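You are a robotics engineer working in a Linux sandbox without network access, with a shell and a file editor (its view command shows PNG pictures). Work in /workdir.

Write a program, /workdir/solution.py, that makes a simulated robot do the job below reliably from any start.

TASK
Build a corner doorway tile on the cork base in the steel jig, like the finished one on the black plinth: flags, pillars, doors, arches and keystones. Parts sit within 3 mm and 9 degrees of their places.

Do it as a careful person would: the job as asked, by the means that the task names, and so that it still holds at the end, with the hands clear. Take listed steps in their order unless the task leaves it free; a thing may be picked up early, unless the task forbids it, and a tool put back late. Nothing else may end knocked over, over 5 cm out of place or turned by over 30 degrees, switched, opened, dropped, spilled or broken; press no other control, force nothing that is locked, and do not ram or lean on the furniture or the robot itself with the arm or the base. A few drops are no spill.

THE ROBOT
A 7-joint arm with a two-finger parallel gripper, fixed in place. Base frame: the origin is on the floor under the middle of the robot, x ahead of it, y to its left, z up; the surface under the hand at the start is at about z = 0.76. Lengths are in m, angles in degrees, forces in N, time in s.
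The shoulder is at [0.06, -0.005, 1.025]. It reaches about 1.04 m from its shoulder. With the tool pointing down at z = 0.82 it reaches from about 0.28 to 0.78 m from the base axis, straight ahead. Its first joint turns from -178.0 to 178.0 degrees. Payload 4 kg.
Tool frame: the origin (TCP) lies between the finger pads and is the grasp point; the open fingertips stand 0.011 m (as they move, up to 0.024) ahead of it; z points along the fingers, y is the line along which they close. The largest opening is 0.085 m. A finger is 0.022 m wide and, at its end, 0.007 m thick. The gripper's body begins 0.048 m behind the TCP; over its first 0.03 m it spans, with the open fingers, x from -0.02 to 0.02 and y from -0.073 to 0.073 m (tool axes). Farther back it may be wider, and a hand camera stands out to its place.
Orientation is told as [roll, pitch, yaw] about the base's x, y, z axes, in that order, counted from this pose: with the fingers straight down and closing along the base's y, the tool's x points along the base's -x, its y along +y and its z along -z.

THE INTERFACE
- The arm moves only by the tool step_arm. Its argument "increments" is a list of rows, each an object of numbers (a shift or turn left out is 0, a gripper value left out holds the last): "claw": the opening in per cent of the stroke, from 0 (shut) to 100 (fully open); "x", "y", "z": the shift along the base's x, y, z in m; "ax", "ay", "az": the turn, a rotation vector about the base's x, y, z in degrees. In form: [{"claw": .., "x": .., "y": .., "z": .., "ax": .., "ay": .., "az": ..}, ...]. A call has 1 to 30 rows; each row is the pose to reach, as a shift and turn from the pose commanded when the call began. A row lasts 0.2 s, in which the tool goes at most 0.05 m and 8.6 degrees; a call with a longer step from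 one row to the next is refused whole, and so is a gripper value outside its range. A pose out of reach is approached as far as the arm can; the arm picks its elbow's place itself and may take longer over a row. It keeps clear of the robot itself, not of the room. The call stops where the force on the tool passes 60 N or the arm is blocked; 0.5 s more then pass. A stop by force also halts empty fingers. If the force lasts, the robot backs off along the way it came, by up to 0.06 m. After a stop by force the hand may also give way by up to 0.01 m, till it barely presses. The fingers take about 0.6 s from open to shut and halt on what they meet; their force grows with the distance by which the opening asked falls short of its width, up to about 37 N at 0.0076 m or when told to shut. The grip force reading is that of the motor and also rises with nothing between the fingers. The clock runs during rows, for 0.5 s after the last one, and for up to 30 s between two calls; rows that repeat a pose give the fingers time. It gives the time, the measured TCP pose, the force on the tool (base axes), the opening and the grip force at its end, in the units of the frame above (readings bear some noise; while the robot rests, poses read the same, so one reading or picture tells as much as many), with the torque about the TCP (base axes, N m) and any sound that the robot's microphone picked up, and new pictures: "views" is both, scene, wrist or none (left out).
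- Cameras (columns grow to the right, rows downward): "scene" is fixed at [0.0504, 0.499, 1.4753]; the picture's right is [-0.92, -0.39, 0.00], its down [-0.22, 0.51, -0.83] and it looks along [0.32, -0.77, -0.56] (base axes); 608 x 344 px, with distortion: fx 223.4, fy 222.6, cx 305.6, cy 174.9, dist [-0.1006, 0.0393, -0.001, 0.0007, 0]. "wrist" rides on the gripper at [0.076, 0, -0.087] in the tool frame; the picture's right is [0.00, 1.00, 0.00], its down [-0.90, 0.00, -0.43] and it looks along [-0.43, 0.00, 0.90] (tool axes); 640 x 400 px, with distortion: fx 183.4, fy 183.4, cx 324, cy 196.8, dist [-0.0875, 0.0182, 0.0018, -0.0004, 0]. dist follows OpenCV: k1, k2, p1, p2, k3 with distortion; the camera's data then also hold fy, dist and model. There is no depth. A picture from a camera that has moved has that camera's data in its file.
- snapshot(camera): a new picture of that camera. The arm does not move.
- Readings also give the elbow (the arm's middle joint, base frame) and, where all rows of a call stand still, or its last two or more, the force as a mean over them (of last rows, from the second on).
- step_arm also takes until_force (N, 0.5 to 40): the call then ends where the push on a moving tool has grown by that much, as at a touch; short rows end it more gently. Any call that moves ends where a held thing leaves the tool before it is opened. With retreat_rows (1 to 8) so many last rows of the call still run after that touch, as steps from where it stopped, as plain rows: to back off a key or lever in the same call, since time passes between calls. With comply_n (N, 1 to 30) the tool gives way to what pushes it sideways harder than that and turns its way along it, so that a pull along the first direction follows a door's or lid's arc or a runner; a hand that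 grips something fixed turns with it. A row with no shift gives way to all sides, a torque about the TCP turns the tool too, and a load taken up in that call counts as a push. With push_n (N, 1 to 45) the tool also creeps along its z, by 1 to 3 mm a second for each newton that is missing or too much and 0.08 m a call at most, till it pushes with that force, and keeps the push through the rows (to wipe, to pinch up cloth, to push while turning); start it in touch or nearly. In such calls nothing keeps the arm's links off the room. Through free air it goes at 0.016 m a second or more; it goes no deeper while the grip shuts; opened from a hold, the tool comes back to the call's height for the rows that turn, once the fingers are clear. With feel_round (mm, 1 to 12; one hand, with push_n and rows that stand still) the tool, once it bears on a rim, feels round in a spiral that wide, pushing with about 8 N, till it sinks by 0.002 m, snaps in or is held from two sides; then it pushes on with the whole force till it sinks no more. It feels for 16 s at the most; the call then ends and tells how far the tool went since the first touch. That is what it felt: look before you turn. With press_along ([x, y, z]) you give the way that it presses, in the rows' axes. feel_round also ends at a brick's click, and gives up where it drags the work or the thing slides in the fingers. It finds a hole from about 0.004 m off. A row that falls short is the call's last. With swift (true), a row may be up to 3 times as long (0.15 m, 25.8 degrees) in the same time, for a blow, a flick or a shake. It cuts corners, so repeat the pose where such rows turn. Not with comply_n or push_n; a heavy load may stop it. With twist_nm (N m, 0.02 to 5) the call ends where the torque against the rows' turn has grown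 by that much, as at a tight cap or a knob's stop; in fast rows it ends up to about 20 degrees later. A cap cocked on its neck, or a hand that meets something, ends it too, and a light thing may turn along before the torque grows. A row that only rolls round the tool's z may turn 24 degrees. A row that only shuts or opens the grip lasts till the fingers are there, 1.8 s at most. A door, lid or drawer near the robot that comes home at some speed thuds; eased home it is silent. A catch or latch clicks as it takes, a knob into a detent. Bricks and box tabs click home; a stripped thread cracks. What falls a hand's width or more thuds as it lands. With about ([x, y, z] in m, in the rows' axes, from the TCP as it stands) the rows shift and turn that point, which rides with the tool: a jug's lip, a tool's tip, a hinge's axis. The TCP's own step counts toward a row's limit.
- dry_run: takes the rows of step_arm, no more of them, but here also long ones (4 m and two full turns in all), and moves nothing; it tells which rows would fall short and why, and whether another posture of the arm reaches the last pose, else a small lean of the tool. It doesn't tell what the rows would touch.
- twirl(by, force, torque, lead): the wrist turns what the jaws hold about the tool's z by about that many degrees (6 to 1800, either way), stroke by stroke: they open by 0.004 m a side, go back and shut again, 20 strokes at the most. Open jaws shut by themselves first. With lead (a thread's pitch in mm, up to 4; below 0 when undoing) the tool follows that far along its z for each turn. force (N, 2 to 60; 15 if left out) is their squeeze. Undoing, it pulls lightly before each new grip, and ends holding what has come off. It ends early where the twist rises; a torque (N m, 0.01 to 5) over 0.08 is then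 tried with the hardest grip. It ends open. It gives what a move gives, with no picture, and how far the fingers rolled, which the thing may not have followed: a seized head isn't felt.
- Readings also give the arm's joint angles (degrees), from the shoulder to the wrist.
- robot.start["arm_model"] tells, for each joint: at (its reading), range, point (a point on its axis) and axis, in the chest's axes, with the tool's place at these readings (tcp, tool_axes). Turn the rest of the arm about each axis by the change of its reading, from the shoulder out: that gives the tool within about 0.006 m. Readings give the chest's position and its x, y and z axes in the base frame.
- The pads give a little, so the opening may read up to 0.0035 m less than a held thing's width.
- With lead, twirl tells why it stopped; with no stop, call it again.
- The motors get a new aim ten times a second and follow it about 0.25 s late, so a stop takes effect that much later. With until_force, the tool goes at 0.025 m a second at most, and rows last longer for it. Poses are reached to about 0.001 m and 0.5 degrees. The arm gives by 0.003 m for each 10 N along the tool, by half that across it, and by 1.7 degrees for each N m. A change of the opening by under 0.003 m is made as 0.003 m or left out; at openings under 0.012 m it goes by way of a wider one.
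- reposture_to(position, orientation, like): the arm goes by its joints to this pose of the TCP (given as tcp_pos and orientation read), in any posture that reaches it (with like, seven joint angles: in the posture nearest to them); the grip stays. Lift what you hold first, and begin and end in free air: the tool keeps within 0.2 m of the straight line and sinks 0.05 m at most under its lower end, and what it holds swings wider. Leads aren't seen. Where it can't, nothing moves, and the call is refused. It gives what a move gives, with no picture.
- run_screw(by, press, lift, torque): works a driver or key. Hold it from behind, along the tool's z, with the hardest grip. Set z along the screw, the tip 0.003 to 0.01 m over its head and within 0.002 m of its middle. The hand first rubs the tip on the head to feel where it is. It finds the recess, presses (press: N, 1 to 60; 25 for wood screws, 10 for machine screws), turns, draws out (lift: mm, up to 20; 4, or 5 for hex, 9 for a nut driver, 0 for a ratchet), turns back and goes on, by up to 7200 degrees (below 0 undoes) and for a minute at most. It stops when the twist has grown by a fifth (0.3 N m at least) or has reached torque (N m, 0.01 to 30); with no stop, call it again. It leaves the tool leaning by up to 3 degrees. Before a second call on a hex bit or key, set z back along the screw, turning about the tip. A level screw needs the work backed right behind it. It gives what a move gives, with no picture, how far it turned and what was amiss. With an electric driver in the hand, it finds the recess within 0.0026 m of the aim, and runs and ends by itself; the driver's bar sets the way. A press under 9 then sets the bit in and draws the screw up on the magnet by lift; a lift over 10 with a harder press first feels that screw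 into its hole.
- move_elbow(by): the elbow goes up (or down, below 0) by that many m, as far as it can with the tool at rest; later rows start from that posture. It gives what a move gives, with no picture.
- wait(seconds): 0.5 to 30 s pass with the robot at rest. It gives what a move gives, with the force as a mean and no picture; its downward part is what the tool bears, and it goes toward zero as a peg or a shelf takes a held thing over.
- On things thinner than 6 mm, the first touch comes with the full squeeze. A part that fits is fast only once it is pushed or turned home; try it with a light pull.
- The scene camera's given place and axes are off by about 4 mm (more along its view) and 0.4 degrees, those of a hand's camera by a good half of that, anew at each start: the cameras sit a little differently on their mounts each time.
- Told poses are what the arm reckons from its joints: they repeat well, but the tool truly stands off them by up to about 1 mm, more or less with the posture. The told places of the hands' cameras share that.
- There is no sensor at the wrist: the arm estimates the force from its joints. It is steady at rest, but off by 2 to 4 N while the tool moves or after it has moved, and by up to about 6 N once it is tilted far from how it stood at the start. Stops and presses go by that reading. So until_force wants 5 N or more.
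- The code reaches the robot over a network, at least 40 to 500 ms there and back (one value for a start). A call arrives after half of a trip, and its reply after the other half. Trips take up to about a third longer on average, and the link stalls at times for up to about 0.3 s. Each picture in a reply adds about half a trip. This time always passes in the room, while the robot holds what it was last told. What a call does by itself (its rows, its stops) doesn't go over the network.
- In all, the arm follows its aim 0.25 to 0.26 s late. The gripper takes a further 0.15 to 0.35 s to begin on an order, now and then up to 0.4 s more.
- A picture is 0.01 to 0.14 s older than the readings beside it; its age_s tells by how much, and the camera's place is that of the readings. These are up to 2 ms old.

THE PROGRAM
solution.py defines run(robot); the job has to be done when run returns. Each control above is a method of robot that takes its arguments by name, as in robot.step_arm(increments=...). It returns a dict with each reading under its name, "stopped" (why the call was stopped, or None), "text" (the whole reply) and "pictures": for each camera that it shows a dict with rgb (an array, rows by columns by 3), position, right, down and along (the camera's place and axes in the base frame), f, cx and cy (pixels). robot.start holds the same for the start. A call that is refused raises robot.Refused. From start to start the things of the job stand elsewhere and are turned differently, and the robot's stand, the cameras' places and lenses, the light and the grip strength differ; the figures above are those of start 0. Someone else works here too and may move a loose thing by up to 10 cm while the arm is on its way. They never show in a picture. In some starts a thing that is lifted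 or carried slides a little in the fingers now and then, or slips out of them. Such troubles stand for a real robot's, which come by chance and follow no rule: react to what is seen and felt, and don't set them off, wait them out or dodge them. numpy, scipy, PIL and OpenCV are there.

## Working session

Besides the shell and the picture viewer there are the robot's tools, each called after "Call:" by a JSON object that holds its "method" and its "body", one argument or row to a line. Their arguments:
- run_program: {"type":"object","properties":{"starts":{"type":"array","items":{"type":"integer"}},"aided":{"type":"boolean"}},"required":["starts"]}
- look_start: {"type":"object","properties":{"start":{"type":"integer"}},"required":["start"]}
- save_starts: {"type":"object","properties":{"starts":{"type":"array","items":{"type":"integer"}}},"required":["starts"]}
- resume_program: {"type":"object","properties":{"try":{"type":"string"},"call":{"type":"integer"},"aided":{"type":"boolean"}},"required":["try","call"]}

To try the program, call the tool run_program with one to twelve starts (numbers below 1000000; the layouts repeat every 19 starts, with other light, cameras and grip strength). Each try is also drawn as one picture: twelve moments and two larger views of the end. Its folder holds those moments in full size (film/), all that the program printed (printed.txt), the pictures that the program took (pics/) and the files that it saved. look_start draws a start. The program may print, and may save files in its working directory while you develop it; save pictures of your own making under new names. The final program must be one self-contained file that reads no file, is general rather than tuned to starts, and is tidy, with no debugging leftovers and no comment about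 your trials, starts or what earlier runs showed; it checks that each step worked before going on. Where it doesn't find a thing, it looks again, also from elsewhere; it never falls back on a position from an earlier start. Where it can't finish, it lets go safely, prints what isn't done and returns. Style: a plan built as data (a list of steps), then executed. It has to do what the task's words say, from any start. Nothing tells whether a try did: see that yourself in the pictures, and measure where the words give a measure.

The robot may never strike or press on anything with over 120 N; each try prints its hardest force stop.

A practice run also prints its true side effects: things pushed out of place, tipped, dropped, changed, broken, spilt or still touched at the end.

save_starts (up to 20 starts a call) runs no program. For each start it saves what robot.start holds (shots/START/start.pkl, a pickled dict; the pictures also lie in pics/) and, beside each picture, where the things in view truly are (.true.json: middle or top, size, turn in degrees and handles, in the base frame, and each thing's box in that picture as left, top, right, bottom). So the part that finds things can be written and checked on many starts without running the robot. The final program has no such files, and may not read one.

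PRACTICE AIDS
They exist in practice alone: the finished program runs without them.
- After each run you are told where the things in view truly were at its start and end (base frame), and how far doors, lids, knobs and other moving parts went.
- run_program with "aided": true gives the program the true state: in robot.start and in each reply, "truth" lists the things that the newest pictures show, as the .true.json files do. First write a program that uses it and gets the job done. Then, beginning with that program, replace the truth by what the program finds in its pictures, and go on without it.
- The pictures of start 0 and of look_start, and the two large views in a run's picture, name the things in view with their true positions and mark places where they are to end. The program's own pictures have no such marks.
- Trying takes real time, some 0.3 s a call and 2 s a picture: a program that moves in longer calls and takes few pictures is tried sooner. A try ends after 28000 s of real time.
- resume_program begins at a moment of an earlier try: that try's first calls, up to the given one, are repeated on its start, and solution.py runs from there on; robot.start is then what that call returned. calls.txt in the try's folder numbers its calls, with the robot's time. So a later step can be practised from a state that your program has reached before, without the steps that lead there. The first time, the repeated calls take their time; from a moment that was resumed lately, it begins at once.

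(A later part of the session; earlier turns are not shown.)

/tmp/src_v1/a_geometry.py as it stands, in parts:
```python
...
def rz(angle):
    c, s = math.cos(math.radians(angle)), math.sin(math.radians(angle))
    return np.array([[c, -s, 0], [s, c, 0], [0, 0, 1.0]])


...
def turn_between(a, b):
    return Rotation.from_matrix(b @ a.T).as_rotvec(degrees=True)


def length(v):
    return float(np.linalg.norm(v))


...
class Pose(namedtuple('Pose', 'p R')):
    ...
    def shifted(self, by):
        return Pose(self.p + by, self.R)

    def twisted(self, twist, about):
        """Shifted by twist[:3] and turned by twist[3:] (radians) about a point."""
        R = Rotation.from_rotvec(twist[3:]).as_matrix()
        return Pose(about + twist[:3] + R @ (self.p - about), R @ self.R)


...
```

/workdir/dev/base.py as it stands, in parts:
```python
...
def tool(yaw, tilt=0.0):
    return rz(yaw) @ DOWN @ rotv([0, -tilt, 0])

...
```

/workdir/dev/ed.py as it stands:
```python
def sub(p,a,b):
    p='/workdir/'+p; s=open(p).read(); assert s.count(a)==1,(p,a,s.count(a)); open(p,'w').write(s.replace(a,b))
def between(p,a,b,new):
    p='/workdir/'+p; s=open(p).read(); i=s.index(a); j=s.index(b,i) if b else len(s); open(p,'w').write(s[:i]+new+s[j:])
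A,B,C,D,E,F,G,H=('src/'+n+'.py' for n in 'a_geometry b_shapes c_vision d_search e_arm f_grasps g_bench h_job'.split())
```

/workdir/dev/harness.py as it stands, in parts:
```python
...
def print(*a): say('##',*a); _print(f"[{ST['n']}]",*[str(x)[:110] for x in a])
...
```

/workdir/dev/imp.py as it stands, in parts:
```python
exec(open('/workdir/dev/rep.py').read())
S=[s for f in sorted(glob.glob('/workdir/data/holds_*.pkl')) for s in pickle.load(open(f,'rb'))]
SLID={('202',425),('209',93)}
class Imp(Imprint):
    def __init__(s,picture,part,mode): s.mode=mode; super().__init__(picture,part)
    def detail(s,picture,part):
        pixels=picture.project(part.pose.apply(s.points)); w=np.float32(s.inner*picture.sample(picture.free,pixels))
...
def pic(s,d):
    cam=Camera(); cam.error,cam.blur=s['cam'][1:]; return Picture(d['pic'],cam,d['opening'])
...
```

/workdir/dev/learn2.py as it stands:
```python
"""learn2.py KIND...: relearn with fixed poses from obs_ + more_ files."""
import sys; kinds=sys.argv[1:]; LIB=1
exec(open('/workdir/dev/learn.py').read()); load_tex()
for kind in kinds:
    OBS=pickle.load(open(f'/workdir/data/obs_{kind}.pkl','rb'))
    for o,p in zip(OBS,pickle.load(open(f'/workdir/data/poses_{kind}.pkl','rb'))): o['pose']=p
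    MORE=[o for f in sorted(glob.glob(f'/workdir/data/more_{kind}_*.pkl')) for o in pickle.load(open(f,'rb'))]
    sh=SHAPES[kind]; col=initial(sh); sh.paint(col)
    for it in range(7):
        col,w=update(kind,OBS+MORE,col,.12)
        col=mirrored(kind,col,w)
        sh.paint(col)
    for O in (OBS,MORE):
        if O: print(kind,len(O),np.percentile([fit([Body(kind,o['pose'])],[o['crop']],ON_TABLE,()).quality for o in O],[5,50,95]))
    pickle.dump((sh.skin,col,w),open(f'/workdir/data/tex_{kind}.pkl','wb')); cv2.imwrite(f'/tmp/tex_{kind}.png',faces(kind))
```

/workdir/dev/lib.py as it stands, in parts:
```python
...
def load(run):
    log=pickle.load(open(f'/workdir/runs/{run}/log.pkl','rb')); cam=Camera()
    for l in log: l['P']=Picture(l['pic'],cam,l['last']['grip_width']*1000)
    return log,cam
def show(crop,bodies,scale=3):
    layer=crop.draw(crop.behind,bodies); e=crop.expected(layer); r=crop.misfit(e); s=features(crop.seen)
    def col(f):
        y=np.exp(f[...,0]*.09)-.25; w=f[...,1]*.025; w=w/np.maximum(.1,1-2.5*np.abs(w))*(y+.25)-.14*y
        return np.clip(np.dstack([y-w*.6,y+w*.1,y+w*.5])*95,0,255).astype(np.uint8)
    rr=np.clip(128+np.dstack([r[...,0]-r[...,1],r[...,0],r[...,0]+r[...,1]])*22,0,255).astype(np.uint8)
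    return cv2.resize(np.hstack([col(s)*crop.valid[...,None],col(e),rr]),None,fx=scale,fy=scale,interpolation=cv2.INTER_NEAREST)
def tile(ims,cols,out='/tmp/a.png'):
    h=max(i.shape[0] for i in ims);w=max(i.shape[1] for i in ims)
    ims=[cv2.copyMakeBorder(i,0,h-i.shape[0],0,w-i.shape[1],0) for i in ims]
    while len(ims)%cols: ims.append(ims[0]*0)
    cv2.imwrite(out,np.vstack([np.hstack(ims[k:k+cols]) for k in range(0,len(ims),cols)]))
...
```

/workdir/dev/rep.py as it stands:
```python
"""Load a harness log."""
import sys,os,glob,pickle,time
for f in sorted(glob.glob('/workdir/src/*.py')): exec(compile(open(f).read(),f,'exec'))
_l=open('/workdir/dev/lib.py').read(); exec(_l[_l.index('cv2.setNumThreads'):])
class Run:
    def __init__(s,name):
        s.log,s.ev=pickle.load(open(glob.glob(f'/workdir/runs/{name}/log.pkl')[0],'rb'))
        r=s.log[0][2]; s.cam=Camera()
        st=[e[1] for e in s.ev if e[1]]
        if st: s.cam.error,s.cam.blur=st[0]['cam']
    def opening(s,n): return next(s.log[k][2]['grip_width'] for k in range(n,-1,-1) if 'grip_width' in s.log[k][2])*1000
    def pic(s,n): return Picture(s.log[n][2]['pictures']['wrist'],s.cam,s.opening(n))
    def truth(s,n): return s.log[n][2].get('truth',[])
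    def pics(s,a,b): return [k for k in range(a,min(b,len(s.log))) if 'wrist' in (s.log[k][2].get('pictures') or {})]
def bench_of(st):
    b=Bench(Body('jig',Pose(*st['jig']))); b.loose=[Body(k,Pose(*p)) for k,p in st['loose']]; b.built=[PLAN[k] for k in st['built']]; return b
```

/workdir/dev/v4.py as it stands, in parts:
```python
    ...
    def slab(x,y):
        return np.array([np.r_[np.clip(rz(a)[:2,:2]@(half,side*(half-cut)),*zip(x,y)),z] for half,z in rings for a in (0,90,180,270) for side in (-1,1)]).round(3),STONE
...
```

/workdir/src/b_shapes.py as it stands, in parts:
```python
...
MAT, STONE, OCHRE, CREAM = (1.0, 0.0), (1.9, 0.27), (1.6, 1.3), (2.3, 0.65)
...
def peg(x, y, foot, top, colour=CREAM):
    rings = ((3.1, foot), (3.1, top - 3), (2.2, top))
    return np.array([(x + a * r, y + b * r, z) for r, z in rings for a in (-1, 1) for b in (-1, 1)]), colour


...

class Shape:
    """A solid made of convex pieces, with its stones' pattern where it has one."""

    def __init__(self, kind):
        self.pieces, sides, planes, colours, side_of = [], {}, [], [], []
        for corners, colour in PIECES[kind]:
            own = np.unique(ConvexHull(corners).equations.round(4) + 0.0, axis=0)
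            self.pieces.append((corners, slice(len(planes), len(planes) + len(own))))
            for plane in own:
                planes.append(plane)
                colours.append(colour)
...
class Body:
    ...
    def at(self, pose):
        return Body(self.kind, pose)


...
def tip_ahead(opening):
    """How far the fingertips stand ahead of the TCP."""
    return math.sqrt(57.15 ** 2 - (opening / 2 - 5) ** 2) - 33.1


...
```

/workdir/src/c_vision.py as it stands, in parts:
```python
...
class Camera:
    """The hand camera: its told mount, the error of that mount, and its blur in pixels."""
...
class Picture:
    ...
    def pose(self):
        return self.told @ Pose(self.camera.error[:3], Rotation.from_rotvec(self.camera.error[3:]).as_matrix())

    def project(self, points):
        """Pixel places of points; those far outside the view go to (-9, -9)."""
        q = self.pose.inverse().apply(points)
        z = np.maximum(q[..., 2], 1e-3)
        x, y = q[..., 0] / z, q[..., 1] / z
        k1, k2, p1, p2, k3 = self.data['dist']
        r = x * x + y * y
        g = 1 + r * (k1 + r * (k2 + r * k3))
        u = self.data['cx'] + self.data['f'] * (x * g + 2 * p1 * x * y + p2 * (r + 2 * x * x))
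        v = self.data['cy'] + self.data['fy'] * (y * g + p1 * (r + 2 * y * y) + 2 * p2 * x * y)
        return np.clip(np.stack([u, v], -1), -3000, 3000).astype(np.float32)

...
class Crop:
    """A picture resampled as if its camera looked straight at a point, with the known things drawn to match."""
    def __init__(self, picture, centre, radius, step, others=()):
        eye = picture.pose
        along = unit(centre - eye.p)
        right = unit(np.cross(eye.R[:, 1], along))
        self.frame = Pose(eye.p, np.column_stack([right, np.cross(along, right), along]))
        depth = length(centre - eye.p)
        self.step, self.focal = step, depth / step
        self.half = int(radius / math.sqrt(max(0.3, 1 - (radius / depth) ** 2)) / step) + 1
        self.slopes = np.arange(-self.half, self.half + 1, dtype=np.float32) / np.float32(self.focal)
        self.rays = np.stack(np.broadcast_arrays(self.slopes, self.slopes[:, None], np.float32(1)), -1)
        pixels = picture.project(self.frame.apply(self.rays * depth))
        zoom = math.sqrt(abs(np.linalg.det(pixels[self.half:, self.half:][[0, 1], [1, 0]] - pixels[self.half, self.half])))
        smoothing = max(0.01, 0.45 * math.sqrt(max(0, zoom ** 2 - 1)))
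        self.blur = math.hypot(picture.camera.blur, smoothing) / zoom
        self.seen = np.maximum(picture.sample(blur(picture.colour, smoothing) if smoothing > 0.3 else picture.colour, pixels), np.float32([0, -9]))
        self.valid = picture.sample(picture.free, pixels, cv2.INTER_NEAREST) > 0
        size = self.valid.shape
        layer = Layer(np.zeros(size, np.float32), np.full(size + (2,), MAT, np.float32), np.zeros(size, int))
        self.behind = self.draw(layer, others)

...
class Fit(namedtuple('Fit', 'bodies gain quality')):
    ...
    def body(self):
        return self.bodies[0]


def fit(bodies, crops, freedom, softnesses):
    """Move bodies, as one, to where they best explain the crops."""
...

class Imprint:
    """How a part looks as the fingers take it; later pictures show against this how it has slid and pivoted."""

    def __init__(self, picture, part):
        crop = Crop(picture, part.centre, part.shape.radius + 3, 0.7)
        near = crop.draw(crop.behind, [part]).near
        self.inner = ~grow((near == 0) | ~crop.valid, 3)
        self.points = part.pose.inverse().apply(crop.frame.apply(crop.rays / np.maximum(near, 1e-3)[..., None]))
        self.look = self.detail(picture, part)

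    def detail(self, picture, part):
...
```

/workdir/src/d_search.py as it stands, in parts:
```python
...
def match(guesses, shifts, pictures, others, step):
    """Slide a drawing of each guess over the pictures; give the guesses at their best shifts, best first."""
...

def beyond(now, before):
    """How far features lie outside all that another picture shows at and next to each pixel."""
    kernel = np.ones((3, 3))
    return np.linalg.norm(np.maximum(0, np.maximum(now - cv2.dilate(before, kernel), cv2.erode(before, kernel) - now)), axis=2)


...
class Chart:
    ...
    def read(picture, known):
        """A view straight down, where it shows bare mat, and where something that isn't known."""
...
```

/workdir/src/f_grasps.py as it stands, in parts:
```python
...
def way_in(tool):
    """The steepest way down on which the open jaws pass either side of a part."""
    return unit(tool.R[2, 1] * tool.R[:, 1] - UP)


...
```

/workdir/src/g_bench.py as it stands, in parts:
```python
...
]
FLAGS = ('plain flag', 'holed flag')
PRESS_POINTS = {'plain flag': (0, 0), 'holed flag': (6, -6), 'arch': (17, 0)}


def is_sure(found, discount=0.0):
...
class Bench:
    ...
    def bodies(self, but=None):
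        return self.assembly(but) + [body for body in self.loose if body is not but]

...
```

```bash
cd /workdir && export OMP_NUM_THREADS=1 OPENBLAS_NUM_THREADS=1 && python3 - <<'E'
exec(open('dev/ed.py').read())
between(B,"def slab(x, y):","def peg(x, y, foot, top",'''def slab(x, y):
    """A stretch of a flag, whose outer edges and corners are rounded."""
    rings = ((17.3, 0), (18.3, 1.2), (18.3, 6.4), (17.3, 7.6))
    whole = [rz(a) @ (half, side * (half - 3.5), z) for half, z in rings for a in (0, 90, 180, 270) for side in (-1, 1)]
    return np.unique(np.clip(whole, *zip(x, y, (0, 9))).round(3), axis=0), STONE


''')
E
cat > dev/hand_obs.py <<'E'
"""in-hand views that did not slide -> more_KIND_hand.pkl"""
__name__='x'
exec(open('/workdir/dev/imp.py').read())
O={}
for s in S:
    a=s['shots'][0]
    for b in s['shots'][:2]:
        if b['c'] is None or (s['run'][9:],a['n']) in SLID|{('202',391)} or abs((b['c']-a['c'])[2])>1.6 or abs(b['tilt']-a['tilt'])>1 and a['slant']<1: continue
        B=pic(s,b); part=Body(s['kind'],B.tool@Pose(*s['hold']))
        if b is a and s['kind']=='door': continue
        c=Crop(B,part.centre,part.shape.radius+9,.6,[x for x in bench_of(b['st']).bodies() if length(x.centre-part.centre)>3]); c.behind=c.behind._replace(side=c.behind.side.astype(np.int16))
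        O.setdefault(s['kind'],[]).append(dict(crop=c,pose=part.pose,w=1 if b['atjig'] else .4))
for k,v in O.items(): print(k,len(v)); pickle.dump(v,open(f'/workdir/data/more_{k}_hand.pkl','wb'))
E
(python3 dev/learn.py 'plain flag' > /tmp/l1.txt &) ; python3 dev/learn.py 'holed flag' | tail -1; sleep 2; tail -1 /tmp/l1.txt; python3 dev/pack.py; python3 dev/hand_obs.py; python3 dev/learn2.py 'holed flag' 'plain flag' pillar jamb door; python3 dev/pack.py; python3 dev/imp2.py
```

```text
holed flag 6 q [0.76 0.84 0.9 ] off [-0.03  0.02] -0.01 radial 0.41 sd [0.55 0.45] 0.33
plain flag 6 q [0.8  0.88 0.92] off [ 0.   -0.01] 0.0 radial 0.43 sd [0.38 0.67] 0.48
rms [0.41383685 0.41887424]
9563
plain flag 13
holed flag 242 [0.75 0.84 0.9 ]
holed flag 23 [0.57 0.63 0.74]
rms [0.39791688 0.44369463]
10168
100 108 plain  J sl 0 t 0 dz 0.4  0.69 g 1209 | 0.69 g 1217 -0.2   1.6 | 0.70 g 1229 -0.1   1.7
100 137 holed  J sl 0 t 0 dz 0.1  0.47 g  703 | 0.57 g  839 -1.0   6.1 | 0.46 g  654  2.2  20.5
100 158 holed  J sl 0 t 1 dz 0.3  0.52 g  738 | 0.57 g  803 -0.4   6.3 | 0.47 g  640  3.2  21.6
100 183 holed    sl20 t 0 dz 0.7  0.68 g 1361 | 0.69 g 1395  0.2  -2.0 | 0.68 g 1387  0.4  -3.0
100 203 holed  J sl 0 t 0 dz 0.9  0.67 g 1178 | 0.67 g 1191  0.7   0.9 | 0.67 g 1189  0.6   0.7
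100 317 holed  J sl 1 t 0 dz 0.4  0.59 g  936 | 0.64 g 1006  0.5  -1.4 | 0.63 g  971 -0.8  -7.2
107  63 plain  J sl 0 t 0 dz 0.4  0.63 g 1078 | 0.68 g 1167 -1.4   1.1 | 0.67 g 1123 -1.8   3.8
107  97 holed    sl10 t 0 dz 0.7  0.63 g 1503 | 0.63 g 1522 -0.5  -2.5 | 0.63 g 1508 -0.5  -2.6
107 114 holed  J sl 0 t 0 dz 0.2  0.63 g  906 | 0.65 g  924 -0.4   4.0 | 0.64 g  899 -0.5   4.1
107 171 holed  J sl 0 t 0 dz 0.2  0.64 g  935 | 0.63 g  905  0.1   4.5 | 0.62 g  900 -0.2   4.3
107 228 holed  J sl 0 t 0 dz 0.5  0.62 g  900 | 0.63 g  907 -0.4   4.2 | 0.63 g  904 -0.6   3.4
107 285 holed  J sl 0 t 1 dz 0.1  0.63 g  921 | 0.61 g  883  0.1   4.5 | 0.61 g  875 -0.2   3.3
107 390 holed  J sl 0 t 0 dz 0.6  0.64 g  929 | 0.64 g  922 -0.3   4.3 | 0.63 g  914 -0.5   3.5
107 449 holed    sl 0 t 0 dz 0.7  0.72 g 1459 | 0.72 g 1454 -0.1  -2.0 | 0.73 g 1467 -0.2  -2.4
107 466 holed  J sl 0 t 0 dz 0.2  0.62 g  884 | 0.60 g  852 -0.4   4.8 | 0.63 g  891 -0.5   4.1
200  62 plain  J sl 0 t 1 dz 0.5  0.71 g 1188 | 0.70 g 1180 -0.0   2.1 | 0.70 g 1179 -0.1   1.6
200  89 holed  J sl 0 t 0 dz 0.0  0.59 g  786 | 0.60 g  791 -0.5   6.3 | 0.51 g  650  2.3  20.7
200 112 holed  J sl 0 t 0 dz 0.0  0.61 g  812 | 0.61 g  796 -0.2   6.6 | 0.51 g  650  3.2  22.4
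200 130 holed  J sl 0 t 0 dz 0.3  0.56 g 1044 | 0.58 g 1142  1.9  -5.6 | 0.51 g 1420 31.7 -25.6
200 162 holed  J sl 0 t 0 dz 0.7  0.58 g  828 | 0.59 g  839  0.1   4.2 | 0.49 g 1096 19.4 -37.9
202  62 plain  J sl 0 t 1 dz 0.0  0.63 g 1002 | 0.72 g 1144 -2.0   2.5 | 0.72 g 1096 -2.2   4.4
202  93 holed    sl10 t 0 dz 0.1  0.65 g 1119 | 0.65 g 1115  0.0  -1.0 | 0.64 g 1115  0.0  -1.2
202 155 holed  J sl 0 t 0 dz 0.8  0.57 g  771 | 0.57 g  760 -0.4   6.4 | 0.47 g  600  0.4  18.8
202 211 holed  J sl 1 t 0 dz 0.7  0.60 g  812 | 0.56 g  751  0.3   5.2 | 0.47 g  616  0.5  17.3
202 268 holed  J sl 0 t 0 dz 1.0  0.61 g  800 | 0.59 g  763  0.1   5.8 | 0.47 g  594  1.7  17.6
202 294 holed    sl 0 t 1 dz 0.2  0.67 g 1455 | 0.73 g 1593  1.5  -5.7 | 0.74 g 1646  1.6  -5.3
202 311 holed  J sl 0 t 0 dz 0.7  0.50 g  667 | 0.57 g  746 -1.1   8.0 | 0.47 g  575  0.3  21.4
202 331 holed    sl10 t 0 dz 0.9  0.69 g 1366 | 0.69 g 1362 -0.1  -2.2 | 0.68 g 1351  0.2  -3.2
202 350 holed  J sl 0 t 0 dz 0.5  0.54 g  814 | 0.55 g  813  0.2   4.9 | 0.41 g  878 25.0  17.0
202 370 holed    sl50 t 1 dz 0.7  0.75 g 1242 | 0.83 g 1389 -2.9  -1.7 | 0.83 g 1380  0.6   0.9
202 391 holed  J sl 0 t 0 dz 0.5  0.54 g  848 | 0.56 g  872  0.1   3.2 | 0.47 g 1075 17.4 -31.9
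202 425 holed  J sl 0 t16 dz 8.1  0.20 g  264 | 0.42 g  617  5.8   7.0 | 0.46 g 1163 26.2 -11.5
209  62 plain  J sl 0 t 0 dz 0.1  0.69 g 1227 | 0.69 g 1232 -0.4   1.4 | 0.69 g 1200 -0.4  -1.3
209  93 holed  J sl 1 t 4 dz 1.8  0.59 g  798 | 0.61 g  821  0.9   7.4 | 0.63 g  856  0.8   6.8
209 113 holed  J sl 0 t 0 dz 0.3  0.67 g 1023 | 0.65 g  999 -0.1   3.4 | 0.66 g 1002 -0.3   3.1
209 134 holed  J sl 0 t 0 dz 0.2  0.63 g  856 | 0.63 g  854  0.1   4.2 | 0.62 g  842 -0.3   3.0
209 169 holed  J sl 0 t 0 dz 0.3  0.73 g 1277 | 0.77 g 1343 -1.0  -0.1 | 0.76 g 1327 -1.1  -1.4
209 195 holed    sl50 t 0 dz 0.2  0.76 g 1363 | 0.77 g 1378 -1.5  -2.1 | 0.76 g 1375  1.2  -2.0
209 211 holed  J sl 0 t 1 dz 0.7  0.69 g 1214 | 0.70 g 1230 -0.0  -1.5 | 0.71 g 1288  1.3  -3.2
209 242 pillar J sl 0 t 0 dz 0.2  0.45 g  585 | 0.46 g  600 -0.7  -0.0 | 0.36 g  247 -3.0 -32.0
209 273 pillar J sl 0 t 0 dz 0.3  0.44 g  586 | 0.44 g  591 -0.1   0.2 | 0.38 g  258 -2.8 -32.0
209 303 jamb   J sl 0 t 0 dz 0.5  0.50 g  525 | 0.52 g  541 -0.4  -2.1 | 0.51 g  530 -0.4  -2.4
209 328 jamb   J sl 0 t 0 dz 0.6  0.53 g  653 | 0.57 g  706  1.7  -0.7 | 0.58 g  727  1.8  -0.2
209 358 door   J sl 0 t 1 dz 0.3  0.66 g  561 | 0.67 g  570 -1.3   1.4 | 0.64 g  533 -2.8   1.7
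209 423 door   J sl 0 t 0 dz-0.1  0.65 g  573 | 0.66 g  583 -1.7   1.9 | 0.64 g  548 -2.8   2.8
209 496 door     sl50 t 0 dz 0.2  0.32 g  444 | 0.35 g  476  0.3   0.8 | 0.33 g  447  0.0   1.5
209 515 door   J sl 0 t 1 dz 0.3  0.56 g  388 | 0.57 g  394  1.7  -0.3 | 0.56 g  426 26.4 -13.8
209 541 door   J sl 0 t 0 dz 0.5  0.64 g  461 | 0.65 g  467 -0.7   0.8 | 0.63 g  455 -0.8   0.3
209 568 door     sl50 t 1 dz 0.2  0.70 g  352 | 0.69 g  344  1.1  -1.9 | 0.69 g  353  1.2  -1.6
209 587 door   J sl 0 t 1 dz-0.2  0.65 g  465 | 0.66 g  469 -0.8   0.6 | 0.64 g  449 -2.4   1.1
209 613 door   J sl 0 t 0 dz 0.2  0.67 g  479 | 0.67 g  485 -0.5   0.1 | 0.65 g  469 -1.9   0.6
209 641 door   J sl 0 t 0 dz 5.0  0.50 g  349 | 0.62 g  437  3.3   1.3 | 0.64 g  468  4.5   0.9
209 669 door   J sl 0 t 0 dz-0.1  0.63 g  465 | 0.64 g  468 -1.0   1.0 | 0.63 g  464 -1.4   1.1
209 696 door   J sl 0 t 1 dz 0.1  0.64 g  463 | 0.64 g  467 -0.9   0.7 | 0.65 g  473 -1.4   1.7
209 720 door   J sl 0 t 0 dz-0.8  0.65 g  487 | 0.66 g  491 -0.9   0.8 | 0.65 g  486 -1.5   1.6
209 747 door   J sl 0 t 0 dz 0.1  0.65 g  475 | 0.67 g  490 -0.2   1.1 | 0.65 g  481 -1.5   1.9
209 772 door   J sl 0 t 1 dz-0.3  0.63 g  461 | 0.64 g  468 -1.0   1.6 | 0.62 g  460 -2.2   1.8
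209 836 door     sl 0 t90 dz 0.4  0.64 g 1571 | 0.65 g 1597  1.2  -0.9 | 0.65 g 1611  1.2  -0.6
213  66 plain  J sl 0 t 0 dz 1.1  0.79 g 1394 | 0.79 g 1394  0.2  -3.3 | 0.79 g 1406  0.3  -3.0
213  93 holed  J sl 0 t 1 dz 0.3  0.59 g  750 | 0.59 g  740 -0.3   6.4 | 0.60 g  758 -1.0   1.6
213 116 holed    sl 0 t 1 dz 0.6  0.75 g 1298 | 0.75 g 1324  0.1  -4.2 | 0.75 g 1323  0.1  -4.8
213 135 holed  J sl 0 t 0 dz-0.1  0.61 g  793 | 0.59 g  764  0.0   5.8 | 0.61 g  783 -1.0   2.4
213 153 holed    sl 0 t 0 dz-0.1  0.71 g 1379 | 0.71 g 1388 -0.3  -2.7 | 0.71 g 1385 -0.2  -3.3
213 265 holed    sl 0 t 3 dz-0.2  0.60 g  952 | 0.74 g 1159 -1.9   0.1 | 0.66 g 1011 -1.3   5.7
213 381 holed    sl 4 t 4 dz 0.5  0.68 g 1214 | 0.71 g 1277 -1.0  -5.9 | 0.71 g 1246 -1.2  -6.5
213 398 holed  J sl 0 t 0 dz 0.4  0.62 g  767 | 0.61 g  746 -0.1   4.7 | 0.54 g  646  3.7  23.5
213 437 holed    sl 4 t 2 dz-0.0  0.68 g 1151 | 0.71 g 1196 -0.9   0.7 | 0.53 g  891 -0.8 -32.0
213 454 holed  J sl 0 t 1 dz 0.1  0.80 g 1329 | 0.80 g 1328  0.2  -0.6 | 0.81 g 1358  0.4  -0.7Traceback (most recent call last):
  File "/workdir/dev/hand_obs.py", line 13, in <module>
    for k,v in O.items(): print(k,len(v)); pickle.dump(v,open(f'/workdir/data/more_{k}_hand.pkl','wb'))
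                                           ~~~~~~~~~~~^^^^^^^^^^^^^^^^^^^^^^^^^^^^^^^^^^^^^^^^^^^^^^^^^
_pickle.PicklingError: Can't pickle <class 'x.Crop'>: import of module 'x' failed
Traceback (most recent call last):
  File "/workdir/dev/learn2.py", line 7, in <module>
    MORE=[o for f in sorted(glob.glob(f'/workdir/data/more_{kind}_*.pkl')) for o in pickle.load(open(f,'rb'))]
                                                                                    ~~~~~~~~~~~^^^^^^^^^^^^^^
EOFError: Ran out of input
```

```bash
cd /workdir && export OMP_NUM_THREADS=1 OPENBLAS_NUM_THREADS=1 && sed -i "s/^O={}/__name__='__main__'; O={}/" dev/hand_obs.py && python3 dev/hand_obs.py; python3 dev/learn2.py 'holed flag' 'plain flag' pillar jamb door; python3 dev/pack.py; cat > dev/v1.py <<'E'
__name__='x'
exec(open('/workdir/dev/imp.py').read())
want=[('209',242,0),('209',242,1),('209',273,2),('209',303,0),('209',303,1),('209',328,2),('209',358,1),('209',358,2)]
ims=[]
for r,n,k in want:
    s=next(s for s in S if s['run'][9:]==r and s['shots'][0]['n']==n); b=s['shots'][k]; B=pic(s,b); part=Body(s['kind'],B.tool@Pose(*s['hold']))
    others=[x for x in bench_of(b['st']).bodies() if length(x.centre-part.centre)>3]
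    ims.append(show(Crop(B,part.centre,36,.5,others),[part],2))
tile(ims,2)
E
python3 dev/v1.py
```

```text
plain flag 13
holed flag 242 [0.75 0.84 0.9 ]
holed flag 23 [0.57 0.63 0.74]
rms [0.39791688 0.44369463]
10168Traceback (most recent call last):
  File "/workdir/dev/hand_obs.py", line 13, in <module>
    for k,v in O.items(): print(k,len(v)); pickle.dump(v,open(f'/workdir/data/more_{k}_hand.pkl','wb'))
                                           ~~~~~~~~~~~^^^^^^^^^^^^^^^^^^^^^^^^^^^^^^^^^^^^^^^^^^^^^^^^^
_pickle.PicklingError: Can't pickle <class 'x.Crop'>: import of module 'x' failed
Traceback (most recent call last):
  File "/workdir/dev/learn2.py", line 7, in <module>
    MORE=[o for f in sorted(glob.glob(f'/workdir/data/more_{kind}_*.pkl')) for o in pickle.load(open(f,'rb'))]
                                                                                    ~~~~~~~~~~~^^^^^^^^^^^^^^
EOFError: Ran out of input
```

View /tmp/a.png

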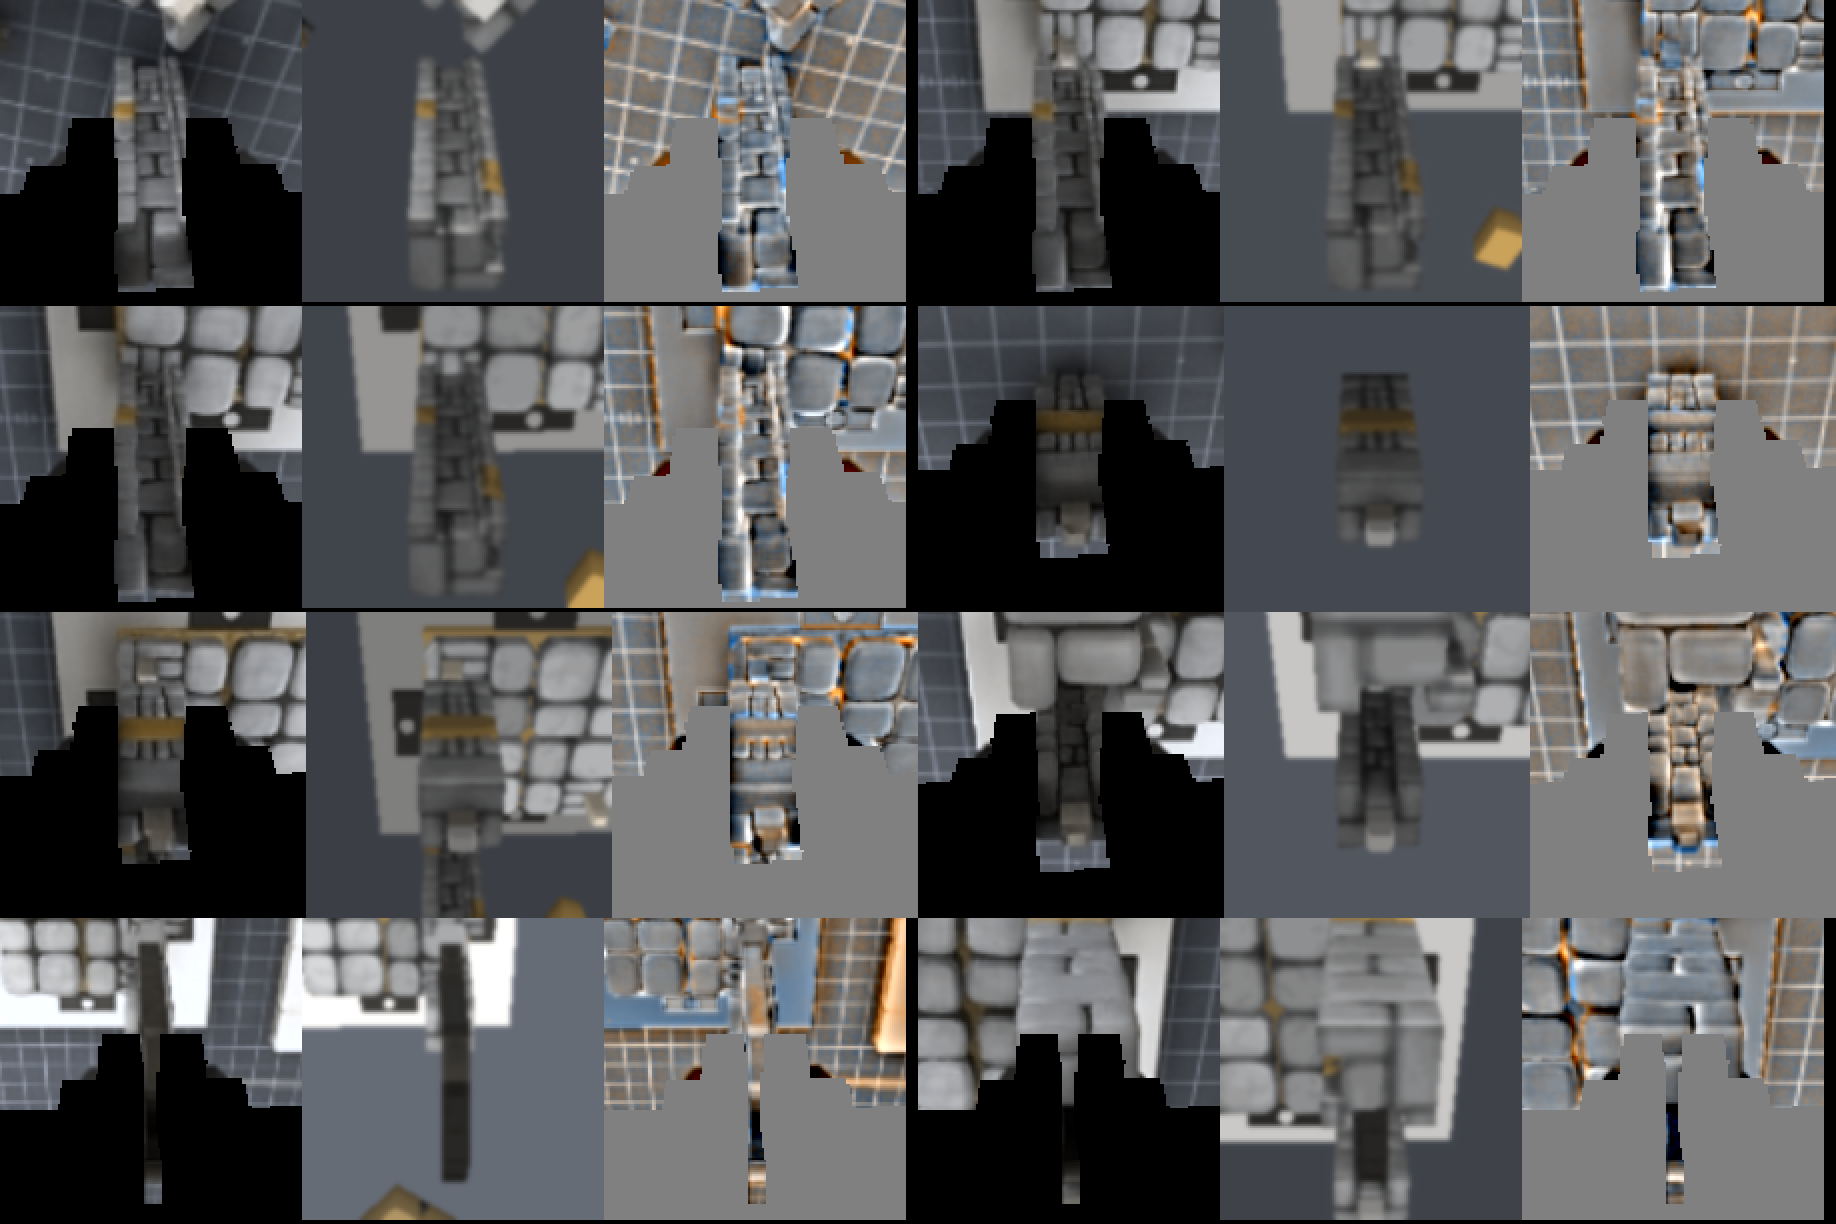

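```bash
cd /workdir && export OMP_NUM_THREADS=1 OPENBLAS_NUM_THREADS=1 && python3 - <<'E'
exec(open('dev/ed.py').read())
between(C,"\n\nclass Imprint:","","")
sub(C,'''        """Pixel places of points; those far outside the view go to (-9, -9)."""\n''','')
sub(C,"zoom = math.sqrt(abs(np.linalg.det(pixels[self.half:, self.half:][[0, 1], [1, 0]] - pixels[self.half, self.half])))",
      "zoom = max(0.05, math.sqrt(abs(np.linalg.det(pixels[self.half:, self.half:][[0, 1], [1, 0]] - pixels[self.half, self.half]))))")
sub(D,"def beyond(now, before):",'''def as_held(part, pivot, down, picture, others):
    """The part where it is seen to have slid or pivoted between the pads; only a clear change counts."""
    axis, flag = picture.tool.R[:, 1], part.kind in FLAGS
    freedom = np.array([np.r_[down, 0, 0, 0], np.r_[np.cross(axis, part.centre - pivot), axis]]).T
    guesses = [part.at(part.pose.twisted(np.r_[0, 0, 0, angle * axis], pivot)) for angle in np.radians(range(-24, 25, 3))]
    likely = [guess for guess, _ in match(guesses, np.outer(np.arange(-3, 12 if flag else 24), down), [picture], others, 1.0)[:4]]
    crops = [Crop(picture, part.centre + 8 * down, part.shape.radius + 18, 0.5, others)]
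    still = fit([part], crops, freedom, ())

    def benefit(found):
        change = length(found.body.centre - part.centre) / 300 + length(turn_between(part.pose.R, found.body.pose.R)) / 300
        return min(found.quality - still.quality, (found.gain - still.gain) / (abs(found.gain) + 100)) - change

    best = max((fit([start], crops, freedom, (1.5, 1, 0.5, 0, 0, 0)) for start in [part] + likely), key=benefit)
    return best.body if benefit(best) > (0.07 if flag else 0.035) else part


def beyond(now, before):''')
sub(G,"FLAGS = ('plain flag', 'holed flag')\n","")
sub(B,"\n\nclass Shape:","FLAGS = ('plain flag', 'holed flag')\n\n\nclass Shape:")
open('dev/imp.py','w').write('''exec(open('/workdir/dev/rep.py').read())
S=[s for f in sorted(glob.glob('/workdir/data/holds_*.pkl')) for s in pickle.load(open(f,'rb'))]
SLID={('202',425),('209',93),('209',641)}
def pic(s,d):
    cam=Camera(); cam.error,cam.blur=s['cam'][1:]; return Picture(d['pic'],cam,d['opening'])
''')
open('dev/imp2.py','w').write('''exec(open('/workdir/dev/imp.py').read())
rng=np.random.default_rng(0); res={}
for s in S:
    if len(s['shots'])<2: continue
    a,b=s['shots'][:2]; B=pic(s,b); part=Body(s['kind'],B.tool@Pose(*s['hold'])); others=[x for x in bench_of(b['st']).bodies() if length(x.centre-part.centre)>3]
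    x,y,z=B.tool.R.T; down=way_in(B.tool); pivot=B.tool.p+z*(tip_ahead(b['opening'])-(3 if part.kind in FLAGS else 10))
    f=lambda m:(round((m.centre-part.centre)@down,1),round(turn_between(part.pose.R,m.pose.R)@y,1))
    t=time.time(); m=as_held(part,pivot,down,B,others); t=time.time()-t; line=f"{s['run'][9:]} {a['n']:3d} {s['kind'][:6]:6} {'J' if b['atjig'] else ' '} sl{b['slant']:2.0f} t{b['tilt']:2d} dz{(b['c']-a['c'])[2]:4.1f} {t:.1f}s"
    if m is not part or (s['run'][9:],a['n']) in SLID: print(line,'CHANGED %.1f %.1f'%f(m))
    if (s['run'][9:],a['n']) in SLID or not b['atjig']: continue
    for k in range(1 if part.kind in FLAGS else 2 if part.kind=='door' else 6):
        sl,an=rng.uniform(0,8 if part.kind in FLAGS else 16)*rng.uniform(.3,1),rng.normal(0,7)
        p=part.at(part.pose.twisted(np.r_[0,0,0,math.radians(an)*y],pivot).shifted(-sl*down)); m=as_held(p,pivot,down,B,others)
        res.setdefault(part.kind,[]).append('%.0f/%.0f>%s'%(sl,an,'keep' if m is p else '%.1f/%.0f'%f(m)))
for k,v in res.items(): print(k,'  '.join(v))
''')
E
sed -i "/^__name__='x'/d; s/^__name__='__main__'; //" dev/hand_obs.py dev/v1.py; python3 dev/hand_obs.py; python3 dev/learn2.py 'holed flag' 'plain flag' pillar jamb door; python3 dev/pack.py; python3 dev/imp2.py
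```

```text
plain flag 13
holed flag 83
pillar 4
jamb 4
door 14
holed flag 242 [0.74 0.83 0.9 ]
holed flag 106 [0.56 0.68 0.77]
plain flag 70 [0.76 0.87 0.91]
plain flag 13 [0.66 0.72 0.78]
pillar 111 [0.58 0.71 0.83]
pillar 4 [0.46 0.47 0.57]
jamb 230 [0.61 0.75 0.84]
jamb 4 [0.49 0.51 0.55]
door 240 [0.45 0.61 0.73]
door 49 [0.35 0.66 0.86]
rms [0.39397173 0.41091381]
10270
202  62 plain  J sl 0 t 1 dz 0.0 0.3s CHANGED -1.7 1.4
202 370 holed    sl50 t 1 dz 0.7 0.4s CHANGED -1.1 0.7
202 425 holed  J sl 0 t16 dz 8.1 0.3s CHANGED 8.0 17.6
209  93 holed  J sl 1 t 4 dz 1.8 0.2s CHANGED 0.0 0.0
209 328 jamb   J sl 0 t 0 dz 0.6 0.3s CHANGED 1.6 -1.0
209 496 door     sl50 t 0 dz 0.2 0.5s CHANGED 0.6 0.6
209 641 door   J sl 0 t 0 dz 5.0 0.4s CHANGED 3.1 1.5
213 265 holed    sl 0 t 3 dz-0.2 0.3s CHANGED -2.1 1.0
plain flag 2/4>-0.3/2  1/-2>keep  4/5>-0.2/2  2/5>keep  3/13>-1.1/2  2/7>1.3/5
holed flag 0/3>-1.0/6  4/-5>-0.5/0  7/0>0.7/1  2/-9>0.8/-2  1/-1>keep  1/2>keep  3/-5>-0.5/-1  6/2>1.8/10  3/-1>-0.2/1  4/2>-0.4/3  2/11>keep  3/2>-0.1/5  3/14>0.3/-6  1/3>keep  1/3>keep  3/-5>0.4/-1  1/12>keep  2/-2>keep  2/4>keep  1/5>keep  8/7>1.0/10  4/1>-0.0/2  4/-8>-0.5/-1  5/4>-0.6/-0  3/-7>-1.3/-5  2/8>keep  4/-8>0.7/4  7/-22>3.2/-3
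pillar 11/12>-4.6/-1  0/-3>keep  6/7>-2.0/-1  12/-9>2.4/1  3/7>-1.5/-0  3/6>-1.2/-0  5/4>-0.6/-0  3/-4>0.0/0  0/1>keep  5/10>-1.6/-0  1/8>-0.3/0  11/1>-0.4/-0
jamb 4/-5>-0.3/-3  1/2>keep  8/-7>0.7/-2  3/9>-1.3/-2  10/10>-3.9/-3  6/9>-2.4/-4  1/3>1.3/-1  1/-3>1.6/-1  4/-6>2.3/-0  1/1>1.7/-1  11/-0>1.4/-1  5/-1>1.7/-1
door 4/4>keep  6/-2>-3.7/3  13/1>keep  5/6>-4.1/2  3/6>keep  10/-1>-15.0/15  11/-14>5.1/-7  2/-7>0.2/0  2/-3>-1.0/1  6/10>0.5/-3  6/-14>keep  11/-0>keep  12/-9>keep  2/4>keep  2/-11>keep  5/-3>-1.4/0  2/-3>-1.0/1  1/16>-1.4/1  7/-1>-3.5/0  6/-4>-1.5/-2  1/-1>keep  3/5>keep
```

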